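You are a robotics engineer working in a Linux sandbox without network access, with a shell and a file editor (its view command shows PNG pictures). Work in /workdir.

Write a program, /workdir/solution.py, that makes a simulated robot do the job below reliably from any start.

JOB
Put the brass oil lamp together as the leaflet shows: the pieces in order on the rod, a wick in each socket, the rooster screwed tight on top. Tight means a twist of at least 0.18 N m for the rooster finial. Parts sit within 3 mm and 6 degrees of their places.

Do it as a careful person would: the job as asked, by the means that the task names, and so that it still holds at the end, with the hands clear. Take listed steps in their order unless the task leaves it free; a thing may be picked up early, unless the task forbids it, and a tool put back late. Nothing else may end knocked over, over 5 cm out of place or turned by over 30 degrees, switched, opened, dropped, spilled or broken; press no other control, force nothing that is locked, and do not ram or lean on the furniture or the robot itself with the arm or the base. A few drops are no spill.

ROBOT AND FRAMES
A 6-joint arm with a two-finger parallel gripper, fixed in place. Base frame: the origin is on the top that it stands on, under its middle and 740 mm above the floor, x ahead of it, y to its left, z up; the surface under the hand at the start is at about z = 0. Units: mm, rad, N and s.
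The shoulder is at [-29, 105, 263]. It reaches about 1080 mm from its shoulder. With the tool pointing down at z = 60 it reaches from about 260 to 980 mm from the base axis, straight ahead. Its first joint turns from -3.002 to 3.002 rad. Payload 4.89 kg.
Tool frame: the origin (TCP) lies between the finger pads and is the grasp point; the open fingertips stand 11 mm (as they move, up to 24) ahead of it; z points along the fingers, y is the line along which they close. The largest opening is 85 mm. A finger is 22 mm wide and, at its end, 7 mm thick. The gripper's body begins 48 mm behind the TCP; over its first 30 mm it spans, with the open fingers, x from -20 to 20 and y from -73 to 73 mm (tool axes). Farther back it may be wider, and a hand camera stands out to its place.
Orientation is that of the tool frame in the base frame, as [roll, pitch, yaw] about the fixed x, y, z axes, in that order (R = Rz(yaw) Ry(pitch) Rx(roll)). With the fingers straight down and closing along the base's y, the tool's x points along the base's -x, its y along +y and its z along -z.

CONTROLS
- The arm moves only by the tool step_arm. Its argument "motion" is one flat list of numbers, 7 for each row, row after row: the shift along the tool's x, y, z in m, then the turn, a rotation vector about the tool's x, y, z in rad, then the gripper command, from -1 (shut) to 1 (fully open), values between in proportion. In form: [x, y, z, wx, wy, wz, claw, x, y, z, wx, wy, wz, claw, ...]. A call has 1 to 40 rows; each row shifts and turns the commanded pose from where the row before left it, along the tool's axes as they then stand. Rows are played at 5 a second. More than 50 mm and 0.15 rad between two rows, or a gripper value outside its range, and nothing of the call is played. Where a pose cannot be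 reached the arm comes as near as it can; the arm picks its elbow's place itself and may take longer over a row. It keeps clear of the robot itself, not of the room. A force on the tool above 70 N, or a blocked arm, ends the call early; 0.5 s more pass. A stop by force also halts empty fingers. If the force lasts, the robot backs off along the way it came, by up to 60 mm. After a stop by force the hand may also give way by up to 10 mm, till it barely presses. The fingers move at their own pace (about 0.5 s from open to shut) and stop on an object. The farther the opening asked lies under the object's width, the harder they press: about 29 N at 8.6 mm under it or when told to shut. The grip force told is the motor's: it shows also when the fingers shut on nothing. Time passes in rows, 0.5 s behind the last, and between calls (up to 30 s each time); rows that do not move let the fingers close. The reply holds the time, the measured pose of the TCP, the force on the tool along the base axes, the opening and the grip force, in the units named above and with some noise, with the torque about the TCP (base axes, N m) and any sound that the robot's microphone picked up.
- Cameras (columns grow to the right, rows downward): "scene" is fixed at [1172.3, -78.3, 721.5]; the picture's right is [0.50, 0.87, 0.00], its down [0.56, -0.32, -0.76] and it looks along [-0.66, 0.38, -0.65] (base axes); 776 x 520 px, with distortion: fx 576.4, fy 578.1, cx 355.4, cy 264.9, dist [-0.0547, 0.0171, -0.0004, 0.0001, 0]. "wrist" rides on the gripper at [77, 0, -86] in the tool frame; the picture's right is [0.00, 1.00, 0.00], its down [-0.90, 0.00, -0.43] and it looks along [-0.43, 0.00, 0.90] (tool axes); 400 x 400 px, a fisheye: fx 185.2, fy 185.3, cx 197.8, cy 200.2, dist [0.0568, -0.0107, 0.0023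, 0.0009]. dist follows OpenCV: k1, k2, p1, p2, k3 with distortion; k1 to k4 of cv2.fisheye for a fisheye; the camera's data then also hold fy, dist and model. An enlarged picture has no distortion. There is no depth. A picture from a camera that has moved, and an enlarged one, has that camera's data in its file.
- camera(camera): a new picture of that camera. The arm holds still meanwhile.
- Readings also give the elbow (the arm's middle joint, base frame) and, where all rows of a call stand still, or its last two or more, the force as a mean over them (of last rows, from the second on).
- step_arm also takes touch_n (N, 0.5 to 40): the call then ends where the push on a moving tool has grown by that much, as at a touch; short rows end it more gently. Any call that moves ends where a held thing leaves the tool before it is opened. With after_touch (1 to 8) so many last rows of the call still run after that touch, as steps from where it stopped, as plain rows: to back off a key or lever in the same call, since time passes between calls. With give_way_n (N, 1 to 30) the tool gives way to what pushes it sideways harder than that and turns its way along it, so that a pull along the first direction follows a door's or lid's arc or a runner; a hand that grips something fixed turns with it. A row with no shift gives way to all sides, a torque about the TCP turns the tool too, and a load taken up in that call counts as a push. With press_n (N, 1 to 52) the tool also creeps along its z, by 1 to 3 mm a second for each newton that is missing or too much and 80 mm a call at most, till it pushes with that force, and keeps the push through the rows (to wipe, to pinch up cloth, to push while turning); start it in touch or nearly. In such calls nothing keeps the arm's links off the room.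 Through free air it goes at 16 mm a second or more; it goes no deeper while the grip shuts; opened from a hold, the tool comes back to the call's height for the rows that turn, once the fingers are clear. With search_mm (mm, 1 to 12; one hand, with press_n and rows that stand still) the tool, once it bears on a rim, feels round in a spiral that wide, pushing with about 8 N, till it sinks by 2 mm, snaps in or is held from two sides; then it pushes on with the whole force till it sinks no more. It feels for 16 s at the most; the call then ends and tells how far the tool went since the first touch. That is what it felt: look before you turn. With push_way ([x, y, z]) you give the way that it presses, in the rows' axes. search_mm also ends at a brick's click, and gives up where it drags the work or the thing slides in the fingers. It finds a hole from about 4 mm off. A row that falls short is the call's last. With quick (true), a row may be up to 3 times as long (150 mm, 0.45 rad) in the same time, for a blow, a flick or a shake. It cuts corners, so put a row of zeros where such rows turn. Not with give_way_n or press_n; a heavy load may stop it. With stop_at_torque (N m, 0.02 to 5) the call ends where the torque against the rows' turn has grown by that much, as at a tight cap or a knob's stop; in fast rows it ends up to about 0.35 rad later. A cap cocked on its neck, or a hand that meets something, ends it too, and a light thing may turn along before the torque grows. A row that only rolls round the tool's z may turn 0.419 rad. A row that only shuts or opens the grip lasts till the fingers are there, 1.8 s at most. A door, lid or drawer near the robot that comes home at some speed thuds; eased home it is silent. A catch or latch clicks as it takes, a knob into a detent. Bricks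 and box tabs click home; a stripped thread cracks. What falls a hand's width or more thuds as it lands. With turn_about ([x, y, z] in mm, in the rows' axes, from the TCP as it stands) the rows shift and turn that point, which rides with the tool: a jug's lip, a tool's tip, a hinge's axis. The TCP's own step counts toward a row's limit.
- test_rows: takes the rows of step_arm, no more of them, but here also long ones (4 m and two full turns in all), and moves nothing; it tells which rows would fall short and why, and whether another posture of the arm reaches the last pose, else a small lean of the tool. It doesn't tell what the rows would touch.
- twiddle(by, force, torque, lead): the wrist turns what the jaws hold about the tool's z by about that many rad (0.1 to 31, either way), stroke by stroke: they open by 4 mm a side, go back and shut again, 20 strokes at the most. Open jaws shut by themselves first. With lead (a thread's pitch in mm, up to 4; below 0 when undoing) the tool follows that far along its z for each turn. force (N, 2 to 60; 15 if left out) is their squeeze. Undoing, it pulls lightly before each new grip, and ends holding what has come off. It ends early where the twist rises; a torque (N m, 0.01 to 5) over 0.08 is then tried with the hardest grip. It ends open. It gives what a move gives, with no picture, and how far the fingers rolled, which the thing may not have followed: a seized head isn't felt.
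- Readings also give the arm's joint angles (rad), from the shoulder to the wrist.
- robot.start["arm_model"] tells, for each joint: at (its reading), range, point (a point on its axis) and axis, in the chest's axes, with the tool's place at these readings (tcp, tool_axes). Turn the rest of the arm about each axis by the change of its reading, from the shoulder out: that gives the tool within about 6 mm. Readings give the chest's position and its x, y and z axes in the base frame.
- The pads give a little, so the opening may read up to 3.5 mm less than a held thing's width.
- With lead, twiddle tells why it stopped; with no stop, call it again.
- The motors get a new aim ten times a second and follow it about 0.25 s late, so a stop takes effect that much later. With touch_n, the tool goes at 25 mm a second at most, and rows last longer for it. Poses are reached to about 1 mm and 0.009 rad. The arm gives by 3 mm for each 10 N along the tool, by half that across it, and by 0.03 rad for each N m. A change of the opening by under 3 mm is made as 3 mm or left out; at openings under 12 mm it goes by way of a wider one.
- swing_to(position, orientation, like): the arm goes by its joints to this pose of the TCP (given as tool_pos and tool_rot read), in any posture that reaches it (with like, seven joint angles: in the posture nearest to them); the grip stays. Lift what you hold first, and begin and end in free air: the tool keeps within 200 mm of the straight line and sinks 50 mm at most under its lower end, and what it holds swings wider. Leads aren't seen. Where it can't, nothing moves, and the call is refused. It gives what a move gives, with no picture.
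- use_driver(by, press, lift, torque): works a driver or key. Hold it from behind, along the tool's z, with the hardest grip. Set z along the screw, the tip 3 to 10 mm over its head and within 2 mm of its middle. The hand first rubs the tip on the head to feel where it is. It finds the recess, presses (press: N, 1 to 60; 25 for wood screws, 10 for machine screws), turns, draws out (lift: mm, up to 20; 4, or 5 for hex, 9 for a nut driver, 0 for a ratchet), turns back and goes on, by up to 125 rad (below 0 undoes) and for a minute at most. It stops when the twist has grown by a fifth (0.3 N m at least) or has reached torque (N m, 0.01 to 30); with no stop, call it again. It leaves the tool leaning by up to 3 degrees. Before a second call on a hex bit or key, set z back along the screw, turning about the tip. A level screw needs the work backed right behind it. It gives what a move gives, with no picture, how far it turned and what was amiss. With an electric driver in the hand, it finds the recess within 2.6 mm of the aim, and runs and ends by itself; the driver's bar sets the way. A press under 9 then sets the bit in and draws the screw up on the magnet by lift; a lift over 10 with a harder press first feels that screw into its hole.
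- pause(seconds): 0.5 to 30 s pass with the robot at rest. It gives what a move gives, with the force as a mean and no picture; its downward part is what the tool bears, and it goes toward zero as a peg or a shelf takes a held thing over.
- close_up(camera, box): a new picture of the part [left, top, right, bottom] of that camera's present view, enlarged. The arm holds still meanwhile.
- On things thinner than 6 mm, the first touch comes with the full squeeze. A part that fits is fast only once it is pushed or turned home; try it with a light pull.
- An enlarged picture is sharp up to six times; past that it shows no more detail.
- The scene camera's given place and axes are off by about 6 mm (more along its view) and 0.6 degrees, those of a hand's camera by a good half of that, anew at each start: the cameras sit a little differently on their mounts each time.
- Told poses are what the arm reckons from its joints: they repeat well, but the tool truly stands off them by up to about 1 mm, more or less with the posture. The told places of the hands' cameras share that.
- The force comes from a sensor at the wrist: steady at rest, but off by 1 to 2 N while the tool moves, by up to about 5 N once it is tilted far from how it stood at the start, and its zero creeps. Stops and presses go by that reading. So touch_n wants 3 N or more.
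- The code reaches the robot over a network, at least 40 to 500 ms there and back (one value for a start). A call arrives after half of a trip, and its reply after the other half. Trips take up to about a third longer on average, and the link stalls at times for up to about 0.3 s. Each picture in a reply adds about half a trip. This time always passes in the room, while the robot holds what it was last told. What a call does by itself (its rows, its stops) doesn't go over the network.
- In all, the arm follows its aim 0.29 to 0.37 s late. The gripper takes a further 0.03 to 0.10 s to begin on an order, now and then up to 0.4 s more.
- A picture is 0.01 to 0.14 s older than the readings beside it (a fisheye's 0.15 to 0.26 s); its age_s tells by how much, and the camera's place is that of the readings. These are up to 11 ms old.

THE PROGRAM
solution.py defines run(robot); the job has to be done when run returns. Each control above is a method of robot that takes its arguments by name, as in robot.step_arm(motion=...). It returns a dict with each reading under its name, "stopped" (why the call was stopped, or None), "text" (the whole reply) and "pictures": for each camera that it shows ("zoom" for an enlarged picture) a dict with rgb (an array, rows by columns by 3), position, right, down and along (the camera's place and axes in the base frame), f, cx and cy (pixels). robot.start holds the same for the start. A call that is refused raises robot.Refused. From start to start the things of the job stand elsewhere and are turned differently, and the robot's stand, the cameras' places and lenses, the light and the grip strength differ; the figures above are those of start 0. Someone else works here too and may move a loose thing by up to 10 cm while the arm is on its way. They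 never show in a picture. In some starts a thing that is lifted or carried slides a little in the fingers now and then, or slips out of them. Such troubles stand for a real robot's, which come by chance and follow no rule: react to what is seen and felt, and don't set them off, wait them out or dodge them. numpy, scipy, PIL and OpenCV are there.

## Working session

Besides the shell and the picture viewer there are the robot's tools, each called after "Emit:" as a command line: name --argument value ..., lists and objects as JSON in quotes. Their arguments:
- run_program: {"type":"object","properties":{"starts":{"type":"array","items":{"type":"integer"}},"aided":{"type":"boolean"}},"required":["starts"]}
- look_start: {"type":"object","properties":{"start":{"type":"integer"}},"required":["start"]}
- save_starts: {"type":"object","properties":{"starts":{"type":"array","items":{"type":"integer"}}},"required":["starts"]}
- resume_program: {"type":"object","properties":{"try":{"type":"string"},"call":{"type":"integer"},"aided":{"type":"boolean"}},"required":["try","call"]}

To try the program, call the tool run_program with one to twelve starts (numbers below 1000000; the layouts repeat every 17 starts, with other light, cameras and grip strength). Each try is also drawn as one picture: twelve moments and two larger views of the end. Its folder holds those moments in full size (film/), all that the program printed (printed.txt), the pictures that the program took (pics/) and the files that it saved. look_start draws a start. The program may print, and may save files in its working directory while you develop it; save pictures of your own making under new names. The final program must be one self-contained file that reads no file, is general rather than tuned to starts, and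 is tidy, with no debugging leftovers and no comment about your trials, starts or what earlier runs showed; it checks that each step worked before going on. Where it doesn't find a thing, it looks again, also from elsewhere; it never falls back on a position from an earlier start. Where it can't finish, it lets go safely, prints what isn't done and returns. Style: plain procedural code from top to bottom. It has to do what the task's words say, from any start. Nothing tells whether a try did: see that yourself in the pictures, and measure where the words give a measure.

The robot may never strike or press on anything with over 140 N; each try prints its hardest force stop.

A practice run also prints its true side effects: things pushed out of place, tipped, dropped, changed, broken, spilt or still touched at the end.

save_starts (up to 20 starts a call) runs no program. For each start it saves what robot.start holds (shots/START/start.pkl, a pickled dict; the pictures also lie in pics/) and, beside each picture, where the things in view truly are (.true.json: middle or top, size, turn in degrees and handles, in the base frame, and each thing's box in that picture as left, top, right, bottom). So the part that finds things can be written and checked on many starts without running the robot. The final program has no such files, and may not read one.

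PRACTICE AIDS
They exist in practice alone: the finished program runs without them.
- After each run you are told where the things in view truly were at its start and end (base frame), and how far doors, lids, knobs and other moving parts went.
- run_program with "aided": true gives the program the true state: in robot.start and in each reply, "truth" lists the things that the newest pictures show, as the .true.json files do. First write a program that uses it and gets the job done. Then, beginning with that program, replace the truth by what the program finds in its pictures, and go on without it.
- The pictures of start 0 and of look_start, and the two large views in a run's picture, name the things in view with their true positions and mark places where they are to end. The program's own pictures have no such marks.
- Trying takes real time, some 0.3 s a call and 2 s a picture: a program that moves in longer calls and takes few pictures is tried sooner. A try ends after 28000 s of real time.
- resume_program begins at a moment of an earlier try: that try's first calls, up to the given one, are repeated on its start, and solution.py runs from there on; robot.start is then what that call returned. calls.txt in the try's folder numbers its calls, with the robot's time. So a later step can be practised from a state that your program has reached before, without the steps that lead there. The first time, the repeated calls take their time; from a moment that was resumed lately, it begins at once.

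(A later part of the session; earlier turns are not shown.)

```bash
cd /workdir && cat src/e_fit.py src/f_move.py
```

```text
# ---------------------------------------------------------------- fitting shapes to pictures

def silhouette(pic, parts):
    mask = np.zeros(pic['rgb'].shape[:2], np.uint8)
    for part in parts:
        pixels = np.clip(project(pic, part), -4000, 4000)
        cv2.fillConvexPoly(mask, cv2.convexHull(np.round(pixels * 16).astype(np.int32)), 1, shift=4)
    return mask


def sample(image, pixels):
    """The image's values at a table of pixels."""
    return cv2.remap(image, pixels.astype(np.float32), None, cv2.INTER_LINEAR, borderMode=cv2.BORDER_REPLICATE)


def share_of(colour, points):
    """The share of the points at which the last close-up shows a colour."""
    return sample(job.view[colour].astype(np.uint8), project(job.view, points)[None]).mean()


def trace(pic, loop):
    """Evenly spaced points on a closed line, and its normals in the picture."""
    pixels = project(pic, loop)
    edges = np.roll(pixels, -1, 0) - pixels
    lengths = np.linalg.norm(edges, axis=1) + 1e-9
    ends = np.cumsum(lengths)
    spots = np.arange(ends[-1] % 3 / 2, ends[-1], max(3, ends[-1] / 400))
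    k = np.searchsorted(ends, spots)
    rest = ((ends[k] - spots) / lengths[k])[:, None]
    return loop[k] * rest + np.roll(loop, -1, 0)[k] * (1 - rest), edges[k, ::-1] * [1, -1] / lengths[k, None]


def outline(pic, parts):
    """Points on the outline of the parts as the picture sees them, and its outward normals."""
    hulls = [part[cv2.convexHull(project(pic, part).astype(np.float32), returnPoints=False)[:, 0]] for part in parts]
    points, normals = (np.vstack(column) for column in zip(*(trace(pic, hull) for hull in hulls)))
    free = sample(silhouette(pic, parts), (project(pic, points) + 1.6 * normals)[None])[0] == 0
    return points[free], normals[free]


def find_edges(image, pixels, normals, reach, brass):
    """How far along each normal the best edge lies, and how clear it is, from 0 to 1."""
    steps = np.arange(-reach - 2, reach + 2.1, 0.5)
    along = normals[:, ::-1] * [1, -1]
    lines = pixels[:, None] + steps[None, :, None] * normals[:, None]
    colours = sum(sample(image, lines + side * along[:, None]) for side in (-1, 0, 1)) / 3
    change = np.linalg.norm(colours[:, 5:-3] - colours[:, 3:-5], axis=2)
    contrast = change / (change + 0.06 * colours[:, 4:-4].sum(2) + 3)
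    score = contrast * np.exp(-0.4 * (steps[4:-4] / reach) ** 2)
    if brass:
        warmth = np.minimum(np.subtract(*hues(colours)), 0.55)
        score *= 0.2 + 0.8 * np.clip((warmth[:, :-8] - warmth[:, 8:]) / 0.27, 0, 1)
    peak = (change[:, 1:-1] >= change[:, 2:]) & (change[:, 1:-1] >= change[:, :-2])
    score = score[:, 1:-1] * peak
    rows, best = np.arange(len(pixels)), score.argmax(1)
    before, at, after = (change[rows, best + k] for k in range(3))
    between = 0.25 * (before - after) / np.minimum(before - 2 * at + after, -1e-6)
    return steps[5:-5][best] + np.clip(between, -0.25, 0.25), np.clip(score[rows, best] / 0.3, 0, 1)


def visible_edges(pic, kind, place, axes):
    """The edges of a thing that the picture can show: points, normals, and whether brass ends there."""
    edges = [(*outline(pic, placed(kind.solid, place, axes)), True)] if kind.solid else []
    eye = axes.T @ (pic['position'] - place)
    lines = [line for line in kind.lines if not kind.solid or eye[2] - line[0, 2] > 0.1 * np.linalg.norm(eye)]
    edges += [(*trace(pic, line), False) for line in placed(lines, place, axes)]
    inside = [in_picture(pic, project(pic, points), 3) for points, _, _ in edges]
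    return [(points[k], normals[k], brass) for (points, normals, brass), k in zip(edges, inside) if k.any()]


def freedom_of(shifts=(), turns=()):
    return np.array([np.r_[shift, 0, 0, 0] for shift in shifts] + [np.r_[0, 0, 0, turn] for turn in turns])


def fit(pic, kind, place, axes, freedom, slack=3.0):
    """Move a shape onto the edges in a picture, which lie up to slack mm off at first.

    Each row of freedom is a shift and a turn in the base frame by which the thing may well be off.
    Gives the place, the axes, and the share of the shape's edges that then lie on a clear edge.
    """
    image = pic['smooth']
    start_place, start_axes, amounts, share = place, axes, np.zeros(len(freedom)), 0.0
    for reach in np.round(np.geomspace(max(slack * pixels_per_mm(pic, place), 3), 1.6, 6)):
        slopes, offsets, weights = [], [], []
        for points, normals, brass in visible_edges(pic, kind, place, axes):
            pixels = project(pic, points)
            offset, weight = find_edges(image, pixels, normals, reach, brass)
            moves = freedom[:, None, :3] + np.cross(freedom[:, None, 3:], points - place)
            slopes.append(((project(pic, points + 0.01 * moves) - pixels) * normals).sum(2).T / 0.01)
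            offsets.append(offset)
            weights.append(weight)
        if not slopes:
            return place, axes, 0.0
        slope, offset, weight = np.vstack(slopes), np.concatenate(offsets), np.concatenate(weights)
        step = np.zeros(len(freedom))
        for scale in (reach, reach / 2, reach / 4, reach / 4):
            trust = 0.3 * weight / (1 + ((offset - slope @ step) / max(scale, 1)) ** 2) ** 2
            normal = slope.T @ (slope * trust[:, None]) + np.eye(len(freedom))
            step = np.linalg.solve(normal, slope.T @ (trust * offset) - amounts)
        amounts += step
        change = amounts @ freedom
        place, axes = start_place + change[:3], turned(change[3:]) @ start_axes
        share = np.mean((np.abs(offset - slope @ step) < 1.0) * np.clip(2 * weight - 0.2, 0, 1))
    return place, axes, share


def match(pic, evidence, kind, place, axes, span):
    """Slide a shape's silhouette by up to span over evidence that is 1 on brass and -1 off it.

    Gives how well it then agrees, in square mm and as a share of its size, and its place.
    """
    parts = placed(kind.solid, place, axes)
    points = np.vstack(parts)
    middle, pixels = points.mean(0), project(pic, points)
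    scale = pixels_per_mm(pic, middle)
    rim, pad = int(3 * scale) + 1, int(span * scale) + 1
    corner = np.floor(pixels.min(0)) - rim
    size = np.minimum(np.ceil(pixels.max(0) - corner) + rim, 1200).astype(int)
    canvas = dict(pic, cx=pic['cx'] - corner[0], cy=pic['cy'] - corner[1], rgb=np.empty((size[1], size[0], 0)))
    inside = silhouette(canvas, parts).astype(np.float32)
    template = 1.6 * inside - 0.6 * cv2.dilate(inside, disc(rim))
    shift = np.array([[1, 0, pad - corner[0]], [0, 1, pad - corner[1]]])
    window = cv2.warpAffine(evidence, shift, tuple(size + 2 * pad), flags=cv2.INTER_NEAREST)
    _, best, _, spot = cv2.minMaxLoc(cv2.matchTemplate(window, template, cv2.TM_CCORR))
    moved = on_plane(pic, project(pic, middle) + spot - pad, middle[2]) - middle
    return best / scale ** 2, best / np.abs(template).sum(), place + moved


# ---------------------------------------------------------------- planning

def obstacles(ignore=None):
    """Upright cylinders [x, y, radius, top] round all that stands in the hand's way."""
    return STAND + job.rack + [cylinder for thing in job.things if thing is not ignore for cylinder in thing.cylinders]


def load_balls():
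    """Balls in the tool frame that cover what the hand holds."""
    if job.held is None:
        return np.empty((0, 4))
    points = np.vstack(job.held.parts)
    points = points[np.unique(np.round(points / 18), axis=0, return_index=True)[1]]
    return np.column_stack([points, np.full(len(points), 4.0)])


def gaps(poses, opening, cylinders):
    """For each pose, the gaps of the robot's balls to things, wall and table; very negative out of reach."""
    middles, radii, joints = robot_balls(poses, opening, load_balls())
    to_things = np.full(middles.shape[:2], 500.0)
    for x, y, radius, top in cylinders:
        across, over = np.hypot(middles[..., 0] - x, middles[..., 1] - y) - radius, middles[..., 2] - top
        gap = np.where((across > 0) & (over > 0), np.hypot(across, over), np.maximum(across, over))
        to_things = np.minimum(to_things, gap)
    to_table = (middles[..., 2] - radii)[:, 16:len(hand_balls(opening))] + 8
    reached = ((joints > JOINT_LOW) & (joints < JOINT_HIGH)).all(1)
    return np.where(reached[:, None], np.hstack([to_things - radii, wall_gap(middles) - radii, to_table]), -500.0)


def wall_gap(points):
    """How far points keep from the wall, and from the leaflet that leans toward it."""
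    cell = np.clip((points[..., :2] + MAP_SPAN) / MAP_CELL, 0, len(job.wall_gap) - 1).astype(int)
    out, height = points @ job.wall_normal, points[..., 2]
    to_face = (out - job.leaflet_front) * np.cos(LEAFLET_LEAN) + height * np.sin(LEAFLET_LEAN)
    beside, over = job.wall_gap[cell[..., 0], cell[..., 1]], np.maximum(to_face, height - LEAFLET_HEIGHT)
    both = (beside > 0) & (over > 0) & (out < job.leaflet_front)
    return np.minimum(np.where(both, np.hypot(beside, over), np.maximum(beside, over)), out - job.wall_front) - 15


def merits(options, opening, cylinders):
    """For each list of poses, the room that it leaves, less a little for an awkward turn or a strong tilt."""
    options = np.array(options)
    if job.held:
        drawn_back = options[:, [-1, -1]]
        drawn_back[..., :3] += np.outer([0, 60], UP) - BACK_OFF * tool_axes(drawn_back)[..., 2]
        options = np.hstack([options, drawn_back])
    room = gaps(options.reshape(-1, 5), opening, cylinders).min(1).reshape(options.shape[:2]).min(1)
    awkward = np.abs(wrap(options[:, 0, 3] - azimuth_of(BASE_AXIS - options[:, 0, :2])))
    awkward += 15 * (np.abs(options[:, 0, 4]) - np.abs(options[:, 0, 4]).min())
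    merit = np.minimum(room, 20) + np.clip(room - 20, 0, 40) / 10 + 12 - awkward
    for pose in job.failed_grips:
        offsets = options[:, -1] - pose
        merit[(np.linalg.norm(offsets[:, :3], axis=1) < 25) & (np.abs(wrap(offsets[:, 3])) < 0.6) & (merit > 0)] /= 3
    return np.where(room > 0, merit, room)


def choose(options, opening, cylinders, purpose):
    """The best of several lists of poses."""
    merit = merits(options, opening, cylinders)
    if merit.max() < -4:
        raise Trouble(f'the hand has no room to {purpose}')
    return np.array(options[merit.argmax()])


def to_polar(pose):
    """Distance and bearing from the first joint's axis, height, the wrist's turn and the tilt."""
    out = pose[:2] - BASE_AXIS
    bearing, first_joint = azimuth_of(out), solve_arm(pose[None])[0][0, 0]
    turn = wrap(pose[3] - first_joint - np.pi) + wrap(first_joint - bearing)
    return np.array([np.linalg.norm(out), bearing, pose[2], turn, pose[4]])


def sweep(corners):
    """Closely spaced poses along a way given by polar corners."""
    points = [corners[0][None]]
    for a, b in zip(corners, corners[1:]):
        step = b - a
        length = np.linalg.norm([step[0], max(a[0], b[0]) * step[1], step[2]])
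        count = int(np.ceil(max(length / 36, np.hypot(step[1] + step[3], step[4]) / 0.12) - 1e-6))
        points.append(np.linspace(a, b, 2 * count + 1)[1:])
    far, bearing, height, turn, tilt = np.vstack(points).T
    return np.column_stack([BASE_AXIS + far[:, None] * heading(bearing)[:, :2], height, bearing + np.pi + turn, tilt])


def ways_between(first, last):
    """Lists of polar corners: up, across and down, straight or by a detour, the shortest first."""
    chance = np.random.default_rng(0)
    ways = []
    for height in (100, 150, 210, 290, 350, 420):
        leave, arrive = first.copy(), last.copy()
        leave[2], arrive[2] = max(first[2], height), max(last[2], height)
        ways.append([first, leave, arrive, last])
        for detour in range(36):
            shares = np.sort(chance.choice([0, 0, 0.5, 1, 1], (1 + detour % 2, 5)), 0)
            vias = leave + (arrive - leave) * shares
            if detour > 8:
                vias[:, 0] = chance.choice([300, 380, 460, 560, 680, 800])
                vias[:, 1] += chance.normal(0, 0.15)
            ways.append([first, leave, *vias, arrive, last])
    return sorted(ways, key=lambda way: np.linalg.norm(np.diff(way, axis=0) * [1, 500, 1.3, 150, 150], axis=1).sum())


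def find_way(start, goal, opening):
    """Poses along a short, low way that keeps clear of everything, or None."""
    cylinders = obstacles()
    start_gap, goal_gap = gaps(np.array([start, goal]), opening, cylinders)
    ways = ways_between(to_polar(start), to_polar(goal))
    for margin in (28, 14, 6):
        for corners in ways:
            way = sweep(corners)
            from_start = np.linalg.norm(way[:, :2] - start[:2], axis=1, keepdims=True)
            to_goal = np.linalg.norm(way[:, :2] - goal[:2], axis=1, keepdims=True)
            wanted = np.minimum(margin, np.minimum(start_gap + 0.1 * from_start, goal_gap + 0.1 * to_goal) - 3)
            if all((gaps(way[k::4], opening, cylinders) >= wanted[k::4]).all() for k in range(min(4, len(way)))):
                return way[2::2] if len(way) > 1 else way
    return None


# ---------------------------------------------------------------- moving

def note(reply):
    job.reply = reply
    job.place = np.array(reply['tool_pos'], float)
    job.axes = Rotation.from_euler('xyz', reply['tool_rot']).as_matrix()
    job.width = reply['gripper_width']
    job.force = np.array(reply.get('mean force', reply['contact_force']), float)


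def here():
    """The pose that the hand is in."""
    azimuth = azimuth_of(job.axes[:, 1]) + np.pi / 2
    return np.r_[job.place, azimuth, np.arctan2(-job.axes[:, 2] @ heading(azimuth), -job.axes[2, 2])]


def play(poses, opening=None, rest=2, **stops):
    """Run the hand through the poses, a row each.  Tells whether it got to the last one."""
    job.opening = job.opening if opening is None else opening
    grip = 2 * job.opening / FULL_OPENING - 1
    poses = np.vstack([poses, np.tile(poses[-1], (rest, 1))])
    for first in range(0, len(poses), 40):
        rows = []
        for pose in poses[first:first + 40]:
            axes = tool_axes(pose)
            rows += [*(job.aim_axes.T @ (pose[:3] - job.aim_place) / 1000),
                     *Rotation.from_matrix(job.aim_axes.T @ axes).as_rotvec(), grip]
            job.aim_place, job.aim_axes = pose[:3], axes
        note(job.robot.step_arm(motion=[float(v) for v in rows], **stops))
        error = Rotation.from_matrix(job.axes.T @ job.aim_axes).magnitude()
        astray = np.linalg.norm(job.place - job.aim_place) > 9 or error > 0.06
        if job.reply['stopped'] or astray:
            on_line = "row's line" in (job.reply['stopped'] or '') and error < 0.02
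            job.aim_place, job.aim_axes = job.place, job.aim_axes if on_line else job.axes
        if job.held and job.width < job.held_width - 5:
            name, job.held = job.held.kind.name, None
            job.may_lie.add(name)
            raise Dropped(f'the {name} has slipped out of the fingers')
        if job.reply['stopped'] or astray:
            return False
    return True


def grip(opening):
    """Move the fingers while the arm holds still."""
    job.opening = min(opening, FULL_OPENING)
    note(job.robot.step_arm(motion=2 * ([0.0] * 6 + [float(2 * job.opening / FULL_OPENING - 1)])))


def line(start, goal, step=36.0):
    change = np.r_[goal[:3] - start[:3], wrap(goal[3] - start[3]), goal[4] - start[4]]
    count = int(max(np.linalg.norm(change[:3]) / step, np.linalg.norm(change[3:]) / 0.12)) + 1
    return np.linspace(start, start + change, count + 1)[1:]


def slide(goal, opening=None, step=36.0, **stops):
    return play(line(here(), goal, step), opening, **stops)


def travel(goal, opening=None):
    """Go to a pose by a way that keeps clear."""
    width = max(job.width, job.opening if opening is None else opening)
    way = find_way(here(), goal, width)
    if way is None:
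        raise Trouble('there is no free way for the arm')
    if not play(way, opening):
        raise Trouble(f"the arm did not get where it was sent ({job.reply['stopped']})")


def settle(goal, point, way_in, opening=None, **stops):
    """Come to a pose from a shift away, in stages that take out the arm's error at a point of the tool."""
    bias = np.zeros(5)
    for share in (1.0, 0.45, 0.15, 0.0):
        stage = shifted(goal, share * way_in)
        if not slide(stage + bias, opening, **stops):
            return None
        bias[4] += stage[4] - here()[4]
        bias[:3] += stage[:3] + tool_axes(stage) @ point - job.place - job.axes @ point
    return bias
```

```bash
cd /workdir && cat src/g_look.py
```

```text
# ---------------------------------------------------------------- looking round

def robot_mask(pic):
    """Where arm, hand and load may hide the room in a scene picture."""
    middles, radii, _ = robot_balls(here()[None], job.width, load_balls())
    mask = np.zeros(pic['brass'].shape, np.uint8)
    for middle, radius, pixel in zip(middles[0], radii, np.clip(project(pic, middles[0]), -4000, 4000)):
        cv2.circle(mask, (int(pixel[0]), int(pixel[1])), int((1.2 * radius + 14) * pixels_per_mm(pic, middle)), 1, -1)
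    return mask > 0


def contours(mask):
    """The outlines of a mask's patches, the largest first."""
    found = cv2.findContours(mask.astype(np.uint8), cv2.RETR_EXTERNAL, cv2.CHAIN_APPROX_NONE)[0]
    return sorted(found, key=cv2.contourArea, reverse=True)


def filled(pic, *outlines):
    return cv2.drawContours(np.zeros(pic['brass'].shape, np.uint8), outlines, -1, 1, -1)


def opened(mask, radius):
    """The mask without its specks and thin lines."""
    return cv2.morphologyEx(mask.astype(np.uint8), cv2.MORPH_OPEN, disc(radius))


def map_wall(pic, wall, table):
    """Add the masks of wall with leaflet and of the table to the map, and find the lines along which they meet."""
    steps = np.arange(-MAP_SPAN, MAP_SPAN, MAP_CELL) + MAP_CELL / 2
    cells = np.stack(np.meshgrid(steps, steps, [0.0], indexing='ij'), -1)[:, :, 0]
    pixels = project(pic, cells)
    job.wall = cv2.morphologyEx(job.wall | sample(wall, pixels), cv2.MORPH_CLOSE, disc(12))
    outside, inside = (cv2.distanceTransform(part, cv2.DIST_L2, 5) for part in (1 - job.wall, job.wall))
    job.wall_gap = MAP_CELL * (outside - inside)
    job.table = job.table | sample(table, pixels) * in_picture(pic, pixels)
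    edge, top = cells[(inside == 1) & (cv2.dilate(job.table, disc(2)) > 0)], cells[job.table > 0]
    if len(edge) > 40:
        normals = heading(np.radians(np.arange(0, 360, 0.5)))
        offsets, backs = normals @ edge.T, np.percentile(normals @ top.T, 0.2, axis=1)
        best = np.exp(-((offsets - backs[:, None] + 5) / 12) ** 2).sum(1).argmax()
        job.wall_normal, job.wall_front, job.table_middle = normals[best], backs[best], np.median(top, 0)
        front = offsets[best][np.abs(offsets[best] - job.wall_front - 220) < 100]
        job.leaflet_front = np.percentile(front, 80) + 8 if len(front) > 20 else job.wall_front + 320


def map_rack(pic, wood):
    """Cover the wick rack with cylinders."""
    rack = []
    for contour in contours(wood)[:4]:
        box = cv2.minAreaRect(on_plane(pic, contour[:, 0], 7)[:, :2].astype(np.float32))
        if 20 < min(box[1]) < 100 and max(box[1]) < 230:
            corners = np.roll(cv2.boxPoints(box), int(box[1][0] < box[1][1]), 0)
            ends = (corners[0] + corners[1]) / 2, (corners[2] + corners[3]) / 2
            rack += [(x, y, min(box[1]) / 2 + 3, 14) for x, y in np.linspace(*ends, 10)[1:-1]]
            rack += [(x, y, 3, 14) for x, y in corners]
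    job.rack = rack or job.rack


def map_room():
    """Take a scene picture, and note from it where table, wall, leaflet and wick rack are."""
    job.scene = prepared(job.robot.camera(camera='scene')['pictures']['scene'], 'scene')
    pic, free = job.scene, ~robot_mask(job.scene)
    pic['brass'] &= free
    bare, pale = (contours(opened(pic[colour] & free, 2)) for colour in ('bare', 'pale'))
    if not bare:
        raise Trouble('the scene camera does not show the table')
    least = cv2.contourArea(bare[0]) / 50
    bare, pale = ([patch for patch in patches if cv2.contourArea(patch) >= least] for patches in (bare, pale))
    map_wall(pic, filled(pic, *pale), filled(pic, *bare))
    map_rack(pic, pic['wood'] & free & filled(pic, cv2.convexHull(np.vstack(bare))))


def park():
    """Take the arm out of the scene camera's view, high above everything."""
    now = here()
    tilt = now[4] if job.held else 0.0
    bearings = np.clip(azimuth_of(job.table_middle[:2] - BASE_AXIS) + np.arange(-1.5, 1.6, 0.3), -1.5, 2.0)
    poses = np.array([np.r_[BASE_AXIS + far * heading(bearing)[:2], 400, bearing + np.pi, tilt]
                      for far in (380, 520, 640) for bearing in bearings])
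    middles, radii, _ = robot_balls(poses, job.width, load_balls())
    off_middle = np.linalg.norm(project(job.scene, middles) - [job.scene['cx'], job.scene['cy']], axis=2)
    sizes = (radii / np.linalg.norm(middles - job.scene['position'], axis=2)) ** 2
    cost = (sizes * np.exp(-(off_middle / 240) ** 2)).sum(1) + 1e-5 * np.linalg.norm(poses[:, :3] - now[:3], axis=1)
    cost[gaps(poses, job.width, obstacles()).min(1) < 20] += 100
    roomy = wall_gap(middles).min(1) > 150
    travel(poses[np.argmin(cost + ~roomy)])


def calibrate_wrist():
    """Correct the hand camera's place by the finger pads, whose own place is known."""
    pads = SimpleNamespace(solid=[], lines=pad_lines(job.width))
    pic = close_up('wrist', np.vstack(placed(pads.lines, job.place, job.axes)), 6)
    points, normals, _ = zip(*visible_edges(pic, pads, job.place, job.axes))
    points, normals = np.vstack(points)[::2], np.vstack(normals)[::2]
    sight = (job.place - pic['position']) / np.linalg.norm(job.place - pic['position'])
    steps = np.arange(-9, 9.1, 0.4)
    shifts = np.stack(np.meshgrid(steps, steps, steps[::5]), -1).reshape(-1, 3)
    shifts = shifts @ [pic['right'], np.cross(sight, pic['right']), sight]
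    pixels = project(pic, points + shifts[:, None])
    change = np.linalg.norm(sample(pic['smooth'], pixels + 1.5 * normals)
                            - sample(pic['smooth'], pixels - 1.5 * normals), axis=2)
    shift = shifts[(change / (change + 25)).mean(1).argmax()]
    place, axes, share = fit(pic, pads, job.place + shift, job.axes, freedom_of(3 * np.eye(3), [0.01 * sight]), 1.0)
    if share < 0.5:
        return False
    back = axes.T @ job.axes
    job.wrist_place = back @ (job.wrist_place - job.axes.T @ (place - job.place))
    job.wrist_axes = back @ job.wrist_axes
    return True


def evidence_of(pic):
    return (pic['brass'] - 0.6 * pic['bare'] - 0.4 * (pic['bare'] | pic['pale'] | pic['wood'])).astype(np.float32)


def patches_on_table(pic, brass):
    """The outlines of the brass patches that stand on the table within reach."""
    patches = []
    for contour in contours(brass)[:60]:
        middle = on_plane(pic, contour[:, 0].mean(0), 12)
        scale, mask = pixels_per_mm(pic, middle), filled(pic, contour)
        around = (cv2.dilate(mask, disc(2 + 2 * scale)) > 0) & ~(pic['brass'] | pic['wood'])
        if (mask.sum() > 45 * scale ** 2 and np.linalg.norm(middle[:2]) < 1300 and wall_gap(middle) > -15
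                and pic['bare'][around].sum() > 0.35 * around.sum()):
            patches.append(contour)
    return patches


def is_round(kind, axes):
    """Whether the thing looks the same however it is turned on the table."""
    return not kind.period and abs(axes[2, 2]) > 0.99


def tip_share(kind, place, axes):
    """How much of a wick's white tip the last close-up shows where it would be."""
    if kind is not WICK:
        return 0.0
    return max(share_of('pale', place + shift + WICK_TIP @ axes.T) for shift in [0, *ring(1.5, 0, 6)])


def guesses(pic, evidence, pixels):
    """For each kind and way to rest, the place and axes in which its silhouette best covers a patch."""
    scale = pixels_per_mm(pic, on_plane(pic, pixels.mean(0), 12))
    span = np.ptp(pixels, axis=0).max() / scale / 2 + 4
    for kind in [job.lamp_kind, *job.loose_kinds]:
        for rest in kind.rests if kind.name in job.may_lie else kind.rests[:1]:
            matches = []
            for yaw in [0] if is_round(kind, rest) else np.arange(0, kind.period or 2 * np.pi, FIFTH / 5):
                axes = turned(yaw * UP) @ rest
                points = kind.points @ axes.T
                middle = points.mean(0)
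                spread = on_plane(pic, pixels, middle[2] - points[:, 2].min())
                place = (spread.min(0) + spread.max(0)) / 2 - middle
                if np.ptp(project(pic, place + points), axis=0).max() > 4 * span * scale:
                    break
                area, _, place = match(pic, evidence, kind, place, axes, span)
                matches.append((area + 50 * tip_share(kind, place, axes), place, kind, axes))
            yield from sorted(matches, key=lambda found: -found[0])[:1]


def recognise(pic, evidence, contour):
    """The thing that best explains a brass patch, or None."""
    mask, things = filled(pic, contour) > 0, []
    for _, place, kind, axes in sorted(guesses(pic, evidence, contour[:, 0]), key=lambda found: -found[0])[:5]:
        _, agreement, place = match(pic, evidence, kind, place, axes, 10)
        freedom = freedom_of(np.diag([4, 4, 0.3]), [] if is_round(kind, axes) else [0.2 * UP])
        place, axes, share = fit(pic, kind, place, axes, freedom, 2.5 + np.ptp(kind.points[:, 0]) / 40)
        thing = make_thing(kind, place, axes)
        thing.worth = share * max(agreement, 0) ** 0.5 * silhouette(pic, thing.parts)[mask].mean() ** 0.15
        thing.worth *= 1 + 0.4 * tip_share(kind, place, axes)
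        things.append(thing)
    return max((thing for thing in things if thing.worth > 0.3), key=lambda thing: thing.worth, default=None)


def as_numbered(axes):
    """The lamp looks the same after a fifth of a turn: the axes that keep the numbering of its sockets."""
    return turned((job.lamp_yaw + wrap(azimuth_of(axes[:, 0]) - job.lamp_yaw, FIFTH)) * UP)


def wholly_in(pic, thing):
    return in_picture(pic, project(pic, np.vstack(thing.parts))).mean() > 0.95


def take_stock(pic):
    """Bring the list of things up to date from a close-up."""
    evidence, found = evidence_of(pic), []
    scale = pixels_per_mm(pic, on_plane(pic, np.array(pic['brass'].shape[::-1]) / 2, 0))
    brass = cv2.morphologyEx(pic['brass'].astype(np.uint8), cv2.MORPH_CLOSE, disc(2 * scale))
    if pic['camera'] == 'scene':
        brass[robot_mask(pic)] = 0
    forget_vanished(pic)
    for thing in job.things:
        if in_picture(pic, project(pic, thing.middle), -200) and not wholly_in(pic, thing):
            brass[cv2.dilate(silhouette(pic, thing.parts), disc(2 * scale)) > 0] = 0
    for _ in range(20):
        patches = patches_on_table(pic, opened(brass, 1.5 * scale))
        if not patches:
            break
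        thing, mask = recognise(pic, evidence, patches[0]), filled(pic, patches[0])
        if thing and wholly_in(pic, thing) and (thing.worth > 0.5 or in_picture(pic, patches[0], 2).all()):
            mask = cv2.dilate(silhouette(pic, thing.parts), disc(2 * scale))
            found.append(thing)
            if thing.kind is job.lamp_kind:
                thing.axes = as_numbered(thing.axes)
        brass[mask > 0], evidence[mask > 0] = 0, 0
    for thing in found:
        enter(thing)


def enter(new):
    """Put a thing on the list in place of what was thought to be there, unless that was seen better."""
    rivals = [old for old in job.things if np.linalg.norm(old.middle - new.middle) < 25
              or old.kind is new.kind and not old.worth and np.linalg.norm(old.middle - new.middle) < 130]
    if all(old.kind is new.kind or old.worth < new.worth + 0.1 for old in rivals):
        forget(*rivals)
        job.things.append(new)


def forget(*things):
    job.things = [thing for thing in job.things if not any(thing is gone for gone in things)]


def forget_vanished(pic):
    """Drop the things from the list in whose place the picture shows the bare table."""
    for thing in job.things:
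        mask = silhouette(pic, thing.parts) > 0
        if in_picture(pic, project(pic, thing.middle), 2) and mask.any() and pic['bare'][mask].mean() > 0.6:
            forget(thing)


def survey():
    """Find the things on the table with the scene camera."""
    park()
    map_room()
    forget_vanished(job.scene)
    patches = [on_plane(job.scene, contour[:, 0], 12) for contour in patches_on_table(job.scene, job.scene['brass'])]
    while patches:
        pic = close_up('scene', patches.pop(0), 55)
        take_stock(pic)
        patches = [points for points in patches if not in_picture(pic, project(pic, points), 25).all()]
```

```bash
cd /workdir && cat src/h_pick.py
```

```text
# ---------------------------------------------------------------- finding and taking

def listed(kind):
    return [thing for thing in job.things if thing.kind is kind]


def known(kind):
    return [thing for thing in listed(kind) if thing.worth > 0]


def doubt(*things):
    """The things have to be looked for again; till then the arm still keeps clear of their places."""
    for thing in things:
        thing.worth = 0.0


def lamp():
    return find(job.lamp_kind)


def look_from_above(spot):
    """Look down on a spot of the table with the hand camera, if the arm can get there."""
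    tilt = here()[4] if job.held else 0.3
    sight = np.array([77.0, 0.0, -86.0])
    options = [[pose_with(sight, spot + 60 * heading(azimuth) + 360 * UP, azimuth, tilt)] for azimuth in AZIMUTHS]
    if merits(options, job.width, obstacles()).max() > 10:
        travel(choose(options, job.width, obstacles(), 'look')[0])
        take_stock(close_up('wrist', spot[None], 200))


def find(kind):
    """The surest and nearest thing of a kind.  If none is known, look for it with the one camera and then the other."""
    if not known(kind):
        survey()
    if not known(kind) and len(job.may_lie) < len(KINDS):
        job.may_lie = {other.name for other in KINDS}
        survey()
    if not known(kind):
        steps = np.arange(-1100, 1101, 220.0)
        spots = [np.array([x, y, 0.0]) for x in steps for y in steps if 250 < np.hypot(x, y) < 1150]
        for spot in sorted(spots, key=lambda spot: np.linalg.norm(spot - job.table_middle))[:16]:
            if not known(kind) and wall_gap(spot) > 0:
                look_from_above(spot)
    if not known(kind):
        raise Trouble(f'no {kind.name} is to be seen')
    return max(known(kind), key=lambda thing: thing.worth - np.linalg.norm(thing.place[:2] - job.place[:2]) / 2000)


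def inspect(kind, plan):
    """Go over a thing and look until it is where it was thought to be.

    plan gives, for a thing, the poses from over it down to it and the fingers' opening.
    """
    for _ in range(6):
        thing = find(kind)
        doubt(thing)
        poses, opening = plan(thing)
        travel(poses[0], opening)
        take_stock(close_up('wrist', thing.middle[None], 110))
        seen = [new for new in known(kind) if np.linalg.norm(new.middle - thing.middle) < 12]
        if seen:
            return seen[0]
    raise Trouble(f'the hand camera does not find the {kind.name}')


def spun(kind, axes):
    """The axes, and for a dish also those of its other turns round its bore."""
    return [axes @ turned(share * FIFTH * UP) for share in ((0, -0.2, 0.2, -0.4, 0.4) if kind.period == FIFTH else (0,))]


def check_place(thing, slack=3.0, rise=0.2):
    """A thing as a close look with the hand camera shows it; its worth tells how clearly it does."""
    pic = close_up('wrist', np.vstack(thing.parts), 6 + slack)
    freedom = freedom_of(np.diag([2, 2, rise]), [] if is_round(thing.kind, thing.axes) else [0.1 * UP])
    fits = [fit(pic, thing.kind, thing.place, axes, freedom, slack) for axes in spun(thing.kind, thing.axes)]
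    best = max(fits, key=lambda found: found[2])
    if best[2] < 0.6:
        fits += [fit(pic, thing.kind, thing.place + shift, best[1], freedom, slack / 2) for shift in ring(slack, 0, 6)]
    return make_thing(thing.kind, *max(fits, key=lambda found: found[2]))


def check_held():
    """Look how the thing sits between the fingers now.  It counts as shifted only if that fits clearly better."""
    held = job.held
    pic = close_up('wrist', np.vstack(placed(held.parts, job.place, job.axes)), 8)
    x, y, z = job.axes.T
    place, axes = job.place + job.axes @ held.place, job.axes @ held.axes
    sight = (place - pic['position']) / np.linalg.norm(place - pic['position'])
    best = fit(pic, held.kind, place, axes, freedom_of([y, np.cross(sight, y)]), 1.2)
    freedom = freedom_of([3 * x, 0.5 * y, 3 * z], [0.02 * x, 0.1 * y, 0.02 * z, 0.1 * axes[:, 2]])
    starts = [(place, axes, 2)] + [(place, other, 6) for other in spun(held.kind, axes)]
    if best[2] < 0.5:
        pads = job.place + (fingertip_reach(job.width) - 8) * z
        swings = [turned(angle * y) for angle in (-0.4, -0.2, 0.2, 0.4)]
        starts += [(pads + swing @ (place - pads), swing @ axes, 4) for swing in swings]
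        starts += [(place - drop * UP, axes, 4) for drop in (4, 8, 12)]
    fits = [best] + [fit(pic, held.kind, *start, freedom, slack) for *start, slack in starts]
    doubts = [0.1 + 0.01 * np.linalg.norm((new - place)[:2]) + 0.5 * np.linalg.norm((new_axes - axes)[:, 2])
              for new, new_axes, _ in fits[1:]]
    place, axes, share = fits[np.argmax([found[2] - doubt for found, doubt in zip(fits, [0, *doubts])])]
    if share < 0.3:
        held.worth = 0.0
        raise Trouble(f'the {held.kind.name} does not sit in the fingers as it should')
    job.held = make_thing(held.kind, job.axes.T @ (place - job.place), job.axes.T @ axes)


def stands(thing):
    return thing.axes[2, 2] > 0.9


def grip_width(thing):
    return (thing.kind.grip if stands(thing) else thing.kind.lying_grip)[0]


def with_rises(pose):
    return np.array([shifted(pose, rise * UP) for rise in RISES])


def grip_poses(thing, azimuth, tilt):
    """Poses down to the grip of a standing thing.  A tilted hand takes it with the pads' low corners."""
    width, height = thing.kind.grip
    side = np.clip(2.3 * tilt, -0.8, 0.8)
    height += 10.5 * (1 - abs(side)) * abs(np.sin(tilt))
    return with_rises(pose_with(pad_corner(width, side), thing.place + height * UP, azimuth, tilt))


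def grip_azimuths(thing):
    """The sides from which the fingers can close on a thing."""
    if is_round(thing.kind, thing.axes) or stands(thing) and thing.kind is not ROOSTER:
        return AZIMUTHS
    return azimuth_of(thing.axes[:, 0 if stands(thing) else 2]) + np.array([0, np.pi])


def grip_options(thing, tilts):
    """Lists of poses down to a grip from which the thing can be held upright."""
    if stands(thing):
        return [grip_poses(thing, azimuth, tilt) for tilt in tilts for azimuth in grip_azimuths(thing)]
    width, along, under = thing.kind.lying_grip
    corner = thing.place + along * thing.axes[:, 2] - under * thing.axes[:, 1] * thing.axes[2, 1]
    corner[2] = max(corner[2], 2.0)
    toward_top = AZIMUTHS if is_round(thing.kind, thing.axes) else grip_azimuths(thing)[:1]
    return [with_rises(pose_with(pad_corner(width), corner, azimuth, LEAN)) for azimuth in toward_top]


def fetch_options(thing):
    """Lists of poses down to any grip that will do to bring the thing to a better place."""
    if stands(thing):
        return grip_options(thing, FETCH_TILTS)
    width, along, under = thing.kind.lying_grip
    middle, options = thing.place + (along - under) * thing.axes[:, 2], []
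    for tilt in FETCH_TILTS:
        height = max(middle[2], 2 + 9 * np.cos(tilt) + 10.5 * abs(np.sin(tilt)))
        options += [with_rises(pose_with(pad_corner(width, 0) - 9 * UP, np.r_[middle[:2], height], azimuth, tilt))
                    for azimuth in grip_azimuths(thing)]
    return options


def plan_grip(thing, tilts):
    """The best poses from over a thing down to its grip, and the fingers' opening."""
    opening, cylinders, options = grip_width(thing) + 16, obstacles(thing), grip_options(thing, tilts)
    merit = merits(options, opening, cylinders).max()
    if merit < 16 and merits(fetch_options(thing), opening, cylinders).max() > merit + 6:
        options = fetch_options(thing)
    return choose(options, opening, cylinders, f'take the {thing.kind.name}'), opening


def grasp(thing, poses, opening):
    """From over a thing, go down to the last of the poses, take hold of it and lift it a little."""
    name, width = thing.kind.name, grip_width(thing)
    travel(poses[0], opening)
    slide(poses[-3], touch_n=TOUCH)
    bias = None if job.reply['stopped'] else settle(poses[-1], pad_corner(width), RISES[-2] * UP, touch_n=TOUCH)
    doubt(thing)
    if bias is None:
        job.failed_grips.append(poses[-1])
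        raise Trouble(f'the hand met something on its way down to the {name}')
    seen = check_place(thing)
    if seen.worth < (0.24 if thing.kind is ROOSTER else 0.38):
        raise Trouble(f'the {name} is not between the open fingers')
    goal = shifted(poses[-1], (seen.place - thing.place) * [1, 1, 0])
    if np.linalg.norm(goal - poses[-1]) > 0.7:
        slide(goal + bias, touch_n=TOUCH)
    place, axes = job.axes.T @ (seen.place - job.place), job.axes.T @ seen.axes
    grip(SHUT)
    if abs(job.width - width + 1) > 4:
        width = job.width
        grip(opening)
        raise Trouble(f'the fingers closed to {width:.0f} mm on the {name}')
    axes = turned(np.cross(axes[:, 2], axes[:, 2] * [1, 0, 1])) @ axes
    job.held, job.held_width = make_thing(thing.kind, place * [1, 0, 1], axes), job.width
    job.taken_tilt = poses[-1, 4]
    forget(thing)
    slide(shifted(goal, 22 * UP), step=8)
    check_held()


def upright_pose(place, azimuth):
    """The pose in which the held thing stands upright on a place."""
    axis = job.held.axes[:, 2]
    return pose_with(job.held.place, place, azimuth, np.arctan2(-axis[0], -axis[2]))


def let_go():
    """Open the fingers a little and draw them back along their length."""
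    job.held = None
    grip(job.held_width + 12)
    slide(shifted(here(), -BACK_OFF * job.axes[:, 2]), step=12)


def resting_pose(spot, azimuth, tilt):
    """The pose in which the held thing, or else the fingers, just reach the table at a spot."""
    pose = pose_with(job.held.middle, spot, azimuth, tilt)
    points = np.vstack([*job.held.parts, pad_corner(job.width, 1), pad_corner(job.width, -1)])
    return shifted(pose, -(pose[2] + (points @ tool_axes(pose)[2]).min()) * UP)


def free_spots():
    """Spots on the table that the scene camera has seen empty, the nearest first."""
    steps = np.arange(-800, 801, 40.0)
    spots = np.stack(np.meshgrid(steps, steps, [0.0]), -1).reshape(-1, 3)
    pixels = project(job.scene, spots[:, None] + ring(45, 0, 8))
    free = (sample(job.scene['bare'].astype(np.uint8), pixels) > 0).all(1) & in_picture(job.scene, pixels, 10).all(1)
    far = np.linalg.norm(spots[:, :2] - BASE_AXIS, axis=1)
    free &= (far > 380) & (far < 760) & (wall_gap(spots) > 150)
    for x, y, radius, top in obstacles():
        free &= np.hypot(spots[:, 0] - x, spots[:, 1] - y) > radius + 70 + min(top, 150) / 2
    return sorted(spots[free], key=lambda spot: np.linalg.norm(spot[:2] - job.place[:2]))


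def held_at(pose):
    """The held thing as it would be with the hand in a pose."""
    axes = tool_axes(pose)
    return make_thing(job.held.kind, pose[:3] + axes @ job.held.place, axes @ job.held.axes)


def plan_put_down(tilt):
    """A free spot and the poses down to it, such that the hand has room to take the thing again."""
    opening, cylinders = job.width + 16, obstacles()
    for spot in free_spots()[:90:3]:
        options = [with_rises(resting_pose(spot, azimuth, tilt)) for azimuth in AZIMUTHS[::2]]
        merit = merits(options, opening, cylinders)
        for k in np.argsort(-merit)[:(merit > 22).sum()]:
            thing = held_at(options[k][-1])
            held, job.held = job.held, None
            again, job.held = merits(grip_options(thing, thing.kind.tilts[:1]), opening, cylinders).max(), held
            if again > 22:
                return spot, options[k]
    raise Trouble(f'there is no free spot for the {job.held.kind.name}')


def tilt_to_rest():
    """The hand's tilt in which the held thing comes to rest upright, or else on its side, or else as it lay."""
    upright = upright_pose(np.zeros(3), 0.0)[4]
    if abs(wrap(upright - job.taken_tilt)) < 0.9:
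        return upright
    tilts = [upright + np.arccos(rest[2, 2]) for rest in job.held.kind.rests if job.taken_tilt == LEAN]
    return next((max(tilt, LOW_TILT) for tilt in tilts if LOW_TILT - 0.7 < tilt < LEAN), job.taken_tilt)


def put_down():
    """Set the held thing on a free spot of the table."""
    spot, poses = plan_put_down(tilt_to_rest())
    tilt = poses[0, 4]
    travel(poses[1])
    slide(poses[2])
    if stands(held_at(poses[2])) and job.held.worth:
        check_held()
        tilt = np.clip(upright_pose(spot, 0.0)[4], -1.15, 0.85)
    goal = resting_pose(spot, poses[0][3], tilt)
    slide(shifted(goal, 12 * UP), step=10, touch_n=TOUCH)
    slide(shifted(goal, -12 * UP), step=1.5, touch_n=4)
    job.things.append(held_at(here()))
    let_go()


def draw_clear():
    """Take the held thing out from under the rim of the lamp's dish."""
    thing = held_at(here())
    points = np.vstack(thing.parts)
    for stand in listed(job.lamp_kind):
        short = max(radius + 8 - np.linalg.norm(points[:, :2] - (x, y), axis=1).min()
                    for x, y, radius, top in stand.cylinders if top > points[:, 2].min())
        if short > 0:
            slide(shifted(here(), short * heading(azimuth_of(thing.middle - stand.place))), step=8, touch_n=TOUCH)


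def pick_up(kind, tilts):
    """Take a thing of the kind as it stands upright; one that lies or is hard to get at is first moved."""
    for _ in range(6):
        if job.held:
            put_down()
        thing = inspect(kind, lambda seen: plan_grip(seen, tilts))
        grasp(thing, *plan_grip(thing, tilts))
        draw_clear()
        if stands(thing) and job.taken_tilt in tilts:
            return
    raise Trouble(f'the {kind.name} does not stay upright')
```

```bash
cd /workdir && cat src/i_build.py
```

```text
# ---------------------------------------------------------------- building the lamp

def set_lamp(place, axes):
    """Note where the lamp stands."""
    job.things = [thing for thing in job.things if thing.kind.name != 'lamp']
    job.things.append(make_thing(job.lamp_kind, place * [1, 1, 0], axes))
    job.lamp_yaw = azimuth_of(axes[:, 0])


def seated(piece):
    """The piece as it stands in its place on the rod."""
    return make_thing(piece, lamp().place * [1, 1, 0] + piece.seat * UP, lamp().axes)


def plan_look(foot):
    options = [[np.r_[foot.place + 30 * heading(azimuth) + 290 * UP, azimuth, 0.2]] for azimuth in AZIMUTHS]
    return choose(options, FULL_OPENING, obstacles(), 'look at the foot'), FULL_OPENING


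def calibrate_scene():
    """Correct the scene camera's aim by where the hand camera sees the foot, and map the room anew."""
    before, after = (foot.middle - job.scene['position'] for foot in (lamp(), inspect(FOOT, plan_look)))
    turn = np.cross(before, after) / (before @ after)
    if np.linalg.norm(turn) < 0.04:
        job.scene_turn = turned(turn) @ job.scene_turn
    job.things, job.wall, job.table = known(FOOT), 0 * job.wall, 0 * job.table
    map_room()
    survey()


def socket_place(stand, index):
    return stand.place + LARGE_DISH.seat * UP + stand.axes @ five_times(SOCKET)[index]


def socket_options(stand, index, tilts):
    """Lists of poses that take a wick down into a socket of the lamp."""
    wick = make_thing(WICK, socket_place(stand, index), np.eye(3))
    outward = azimuth_of(wick.place - stand.place)
    return [grip_poses(wick, outward + turn, tilt) for tilt in tilts for turn in np.arange(-0.75, 0.8, 0.15)]


def round_socket(stand, index):
    """The obstacles for a hand that works at one socket: the lamp's stem, the other wicks, and all else."""
    stem = [(x, y, radius, top) for x, y, radius, top in stand.cylinders
            if top > LARGE_DISH.seat + 20 and np.hypot(*stand.place[:2] - (x, y)) < 3]
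    wicks = [(*socket_place(stand, other)[:2], 6, LARGE_DISH.seat + 40) for other in range(5) if other != index]
    return obstacles(lamp()) + stem + wicks


def room_at_socket(stand, index, tilts):
    return merits(socket_options(stand, index, tilts), 28, round_socket(stand, index)).max()


def rooms_at_sockets(place):
    """For each turn of the large dish on a lamp at a place, the room at the socket that is hardest to get at."""
    stands = [make_thing(lamp_with(PIECES[:3]), place, turned(yaw * UP)) for yaw in DISH_YAWS]
    return np.array([min(room_at_socket(stand, index, WICK.tilts[:2]) for index in range(5)) for stand in stands])


def room_round_lamp(place):
    """The room for the hand at the piece or socket that is hardest to get at, with the lamp growing on a place."""
    rooms = [rooms_at_sockets(place).max() - 17]
    for count, piece in enumerate([*PIECES, ROOSTER]):
        cylinders = STAND + make_thing(lamp_with(PIECES[:count]), place, np.eye(3)).cylinders
        for thing in known(piece):
            room = merits(grip_options(thing, piece.tilts), grip_width(thing) + 16, cylinders).max()
            if room < 16:
                room = merits(fetch_options(thing), grip_width(thing) + 16, cylinders).max()
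            rooms.append(room)
    return min(rooms)


def make_room():
    """If the arm would not get at a piece or a socket, slide the lamp's foot a little aside by the rod."""
    foot = lamp()
    room = room_round_lamp(foot.place)
    if room > 0 or job.foot_moved:
        return
    places = [place for place in foot.place + ring(FOOT_SHIFT, 0, 8) if wall_gap(place) > 80
              and all(np.hypot(place[0] - x, place[1] - y) > radius + 72 for x, y, radius, _ in obstacles(foot))]
    rooms = [room_round_lamp(place) for place in places]
    if max(rooms, default=room) < room + 5:
        return
    shift, rod = places[np.argmax(rooms)] - foot.place, foot.cylinders[:1]
    poses = choose(grip_options(foot, [0.66]), 36, obstacles(foot) + rod, 'take the rod')
    travel(poses[0], 36)
    if not slide(poses[-1], touch_n=TOUCH):
        raise Trouble('the rod is not between the open fingers')
    grip(SHUT)
    job.held_width, job.foot_moved = job.width, True
    slide(shifted(poses[-1], shift), step=4)
    set_lamp(foot.place + shift, foot.axes)
    let_go()
    inspect(FOOT, plan_look)


def sight_rod(guess, low, high):
    """An upright plane through the hand camera and the dark rod, as its level normal and offset, or None."""
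    pic = close_up('wrist', guess + np.outer([low, high], UP), 18)
    toward = (guess - pic['position']) * [1, 1, 0]
    across = np.cross(UP, toward) / np.linalg.norm(toward)
    offsets = np.arange(-240, 241) / 10
    pixels = project(pic, guess + offsets[:, None] * across + np.linspace(low, high, 40)[:, None, None] * UP)
    strip = sample(pic['smooth'], pixels).sum(2)
    slope = np.median((strip[:, 4:] - strip[:, :-4]) / (strip[:, 4:] + strip[:, :-4] + 10), 0)
    slope = np.pad(slope * in_picture(pic, pixels[:, 2:-2]).all(0), 2)
    falls, rises = (cv2.dilate(sign * slope[None], np.ones((1, 9)))[0] for sign in (-1, 1))
    score = np.minimum(falls[:-80], rises[80:]) * (strip[:, 40:-40].mean(0) < 200)
    middle = score.argmax() + 40
    if score.max() < 0.03:
        return None
    edges = []
    for sign in (-1, 1):
        near = np.clip(middle + 40 * sign + np.arange(-9, 10), 0, len(offsets) - 1)
        weight = np.maximum(sign * slope[near] - (sign * slope[near]).max() / 2, 0)
        edges.append(offsets[near] @ weight / weight.sum())
    normal = np.cross(UP, toward + np.mean(edges) * across)
    normal /= np.linalg.norm(normal)
    return normal[:2], normal @ pic['position']


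def locate_rod(pose):
    """Find the rod from two sides while the held piece hovers over it in the pose."""
    guess = lamp().place * [1, 1, 0]
    high = min(ROD_TOP - 17, ROD_TOP + HOVER - 0.65 * np.abs(job.held.kind.points[:, :2]).max())
    low = max(high - 25, job.held.kind.seat + 3)
    planes = []
    for side in (-1, 1):
        slide(shifted(pose, 32 * side * tool_axes(pose)[:, 1]), step=16)
        planes.append(sight_rod(guess, low, high))
    if None not in planes:
        place = np.r_[np.linalg.solve(*map(np.array, zip(*planes))), 0.0]
        if np.linalg.norm(place - guess) < 25:
            set_lamp(place, lamp().axes)
            return True
    doubt(*known(job.lamp_kind))
    return False


def azimuth_at_rod(piece):
    """The side from which the hand has most room to take the held piece down the rod."""
    azimuths = AZIMUTHS
    if piece.period == FIFTH:
        spout = tool_axes(upright_pose(np.zeros(3), 0.0)) @ job.held.axes[:, 0]
        yaws = job.dish_yaws if piece is LARGE_DISH else [job.lamp_yaw]
        azimuths = [yaw + k * FIFTH - azimuth_of(spout) for yaw in yaws for k in range(5)]
    rod = lamp().place * [1, 1, 0]
    heights = np.linspace(ROD_TOP + 45, piece.seat, 6)
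    options = [[upright_pose(rod + height * UP, azimuth) for height in heights] for azimuth in azimuths]
    others = [cylinder for cylinder in obstacles() if np.linalg.norm(cylinder[:2] - rod[:2]) > 3]
    return choose(options, job.width + 12, others, f'put the {piece.name} on the rod')[0, 3]


def on_rod(height, azimuth):
    """The pose in which the held thing has its base at a height on the rod's axis."""
    return upright_pose(lamp().place * [1, 1, 0] + height * UP, azimuth)


def thread_on(piece):
    """Bring the held piece over the rod and a little way down it.  Gives the arm's bias there."""
    for attempt in range(6):
        azimuth = azimuth_at_rod(piece)
        travel(on_rod(ROD_TOP + HOVER + 30, azimuth))
        check_held()
        if not locate_rod(on_rod(ROD_TOP + HOVER, azimuth)):
            slide(shifted(here(), 30 * UP))
            continue
        check_held()
        offset = (0, 0, 1.8, -1.8, 3.5, -3.5)[attempt] * heading(azimuth)
        bias = settle(shifted(on_rod(ROD_TOP + 3, azimuth), offset), job.held.place, 16 * UP, touch_n=TOUCH)
        if bias is not None:
            free, bias = job.force, shifted(bias, offset)
            for push in (TOUCH, 2 * TOUCH):
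                if slide(on_rod(ROD_TOP - 11, azimuth) + bias, step=2.5, touch_n=push):
                    return azimuth, shifted(bias, 0.2 * (job.force - free) * [1, 1, 0])
                if held_at(here()).place[2] > ROD_TOP - 3:
                    break
                bias = shifted(bias, 0.3 * (job.force - free) * [1, 1, 0])
        slide(shifted(here(), 20 * UP), step=8)
    raise Trouble(f'the {piece.name} does not go over the rod')


def lower(piece, azimuth, bias):
    """Take the held piece down the rod till it rests on the others, and let it go."""
    if held_at(here()).place[2] > piece.seat + 8:
        slide(on_rod(piece.seat + 6, azimuth) + bias, step=5, touch_n=15)
    slide(on_rod(piece.seat - 2, azimuth) + bias, step=1.5, touch_n=TOUCH)
    let_go()


def seen_on_rod(piece, slack=3.0):
    """The piece as the hand camera shows it in its place on the rod, or None."""
    seen = check_place(seated(piece), slack, rise=2)
    hides_rod = share_of('brass', seen.place + np.outer(np.arange(0, 5, 0.5), UP)) > 0.5
    return seen if seen.worth > 0.35 and abs(seen.place[2] - piece.seat) < 2.5 and hides_rod else None


def face(options):
    """With open fingers, stop short of the best of several grips, from where the hand camera sees the place."""
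    options = [[shifted(poses[-1], -80 * tool_axes(poses[-1])[:, 2])] for poses in options]
    travel(choose(options, FULL_OPENING, obstacles(), 'look at the lamp')[0], FULL_OPENING)


def look_on_rod(piece):
    """Go and see whether the piece is in its place on the rod."""
    face(grip_options(seated(piece), piece.tilts[:1]))
    return seen_on_rod(piece, 6.0)


def set_on_stack(piece, azimuth, bias):
    """Lower the held piece onto the others.  Gives it as it is then seen there."""
    lower(piece, azimuth, bias)
    seen = seen_on_rod(piece) or look_on_rod(piece)
    if seen is None:
        raise Trouble(f'the {piece.name} is not seen in its place on the rod')
    return seen


def spout_error(small_dish):
    return wrap(azimuth_of(small_dish.axes[:, 0]) - job.lamp_yaw, FIFTH)


def line_up_spouts(seen):
    """Turn the small dish on the rod till its spouts lie over those of the large one."""
    for _ in range(4):
        if not locate_dish():
            raise Trouble('the large dish is not seen on the rod')
        if abs(spout_error(seen)) < 0.045:
            return
        azimuth = here()[3]
        grasp(seen, grip_poses(seen, azimuth, SMALL_DISH.tilts[0]), grip_width(seen) + 16)
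        lifted = held_at(here())
        azimuth -= spout_error(lifted)
        slide(upright_pose(lifted.place, azimuth))
        seen = set_on_stack(SMALL_DISH, azimuth, np.zeros(5))
    raise Trouble('the spouts of the dishes do not line up')


def mount(piece):
    """Take a piece from the table and set it down on the others on the rod."""
    if piece is LARGE_DISH:
        rooms = rooms_at_sockets(lamp().place)
        job.dish_yaws = DISH_YAWS[rooms > rooms.max() - 4]
    seen = look_on_rod(piece) if job.lost_at_lamp else None
    if seen is None:
        pick_up(piece, piece.tilts)
        seen = set_on_stack(piece, *thread_on(piece))
    if piece is SMALL_DISH:
        line_up_spouts(seen)
    axes = seen.axes if piece is LARGE_DISH else lamp().axes
    job.lamp_kind = lamp_with(PIECES[:PIECES.index(piece) + 1])
    set_lamp(seen.place, axes)
    job.loose_kinds.remove(piece)


def locate_dish():
    """Look at the large dish from close by and note where the lamp stands."""
    seen = check_place(seated(LARGE_DISH), 5)
    if seen.worth < 0.3:
        doubt(*known(job.lamp_kind))
        return False
    set_lamp(seen.place, as_numbered(seen.axes))
    return True


def feel_into_socket(goal):
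    """Lower the held wick to the pose; where it meets the socket's rim, try a little nearer and farther."""
    bias = settle(shifted(goal, 13 * UP), job.held.place, 14 * UP, touch_n=TOUCH)
    for offset in () if bias is None else (0, 2.2, -2.2, 4.4, -4.4):
        pose = shifted(goal, offset * heading(goal[3])) + bias
        if offset:
            play([shifted(here(), 4 * UP), shifted(pose, 14 * UP)])
        slide(shifted(pose, -3 * UP), step=2, touch_n=TOUCH)
        if here()[2] < goal[2] + 4:
            return True
    return False


def wick_stands(index):
    """Whether the hand camera shows a wick's white tip upright over the socket."""
    socket = socket_place(lamp(), index)
    close_up('wrist', socket + WICK_TIP, 16)
    return tip_share(WICK, socket, np.eye(3)) > 0.7


def look_in_socket(index):
    """Go and see whether a wick stands in the socket."""
    face(socket_options(lamp(), index, WICK.tilts))
    if not locate_dish():
        raise Trouble('the large dish is not seen on the rod')
    return wick_stands(index)


def bring_wick(index):
    """Lower the held wick into a socket and let it go."""
    for _ in range(4):
        tilt, stand = upright_pose(np.zeros(3), 0.0)[4], lamp()
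        poses = choose(socket_options(stand, index, [tilt]), 28, round_socket(stand, index), 'reach the socket')
        travel(poses[0])
        check_held()
        slide(poses[1])
        if locate_dish() and feel_into_socket(upright_pose(socket_place(lamp(), index), poses[0, 3])):
            return let_go()
        slide(shifted(here(), 40 * UP), step=8)
    raise Trouble('the wick does not go into its socket')


def set_wick(index):
    """Take a wick from the table and stand it in a socket."""
    if job.lost_at_lamp and look_in_socket(index):
        return
    rooms = np.array([room_at_socket(lamp(), index, [tilt]) for tilt in WICK.tilts])
    if rooms.max() < -4:
        raise Trouble('the hand has no room at the socket')
    pick_up(WICK, [tilt for tilt, room in zip(WICK.tilts, rooms) if room > rooms.max() - 6])
    bring_wick(index)
    if not wick_stands(index) and not look_in_socket(index):
        raise Trouble('the wick is not seen in its socket')


def keep_wick(index):
    """After a mishap, see that the socket still has its wick."""
    if job.wicks_in_doubt and not look_in_socket(index):
        set_wick(index)
```

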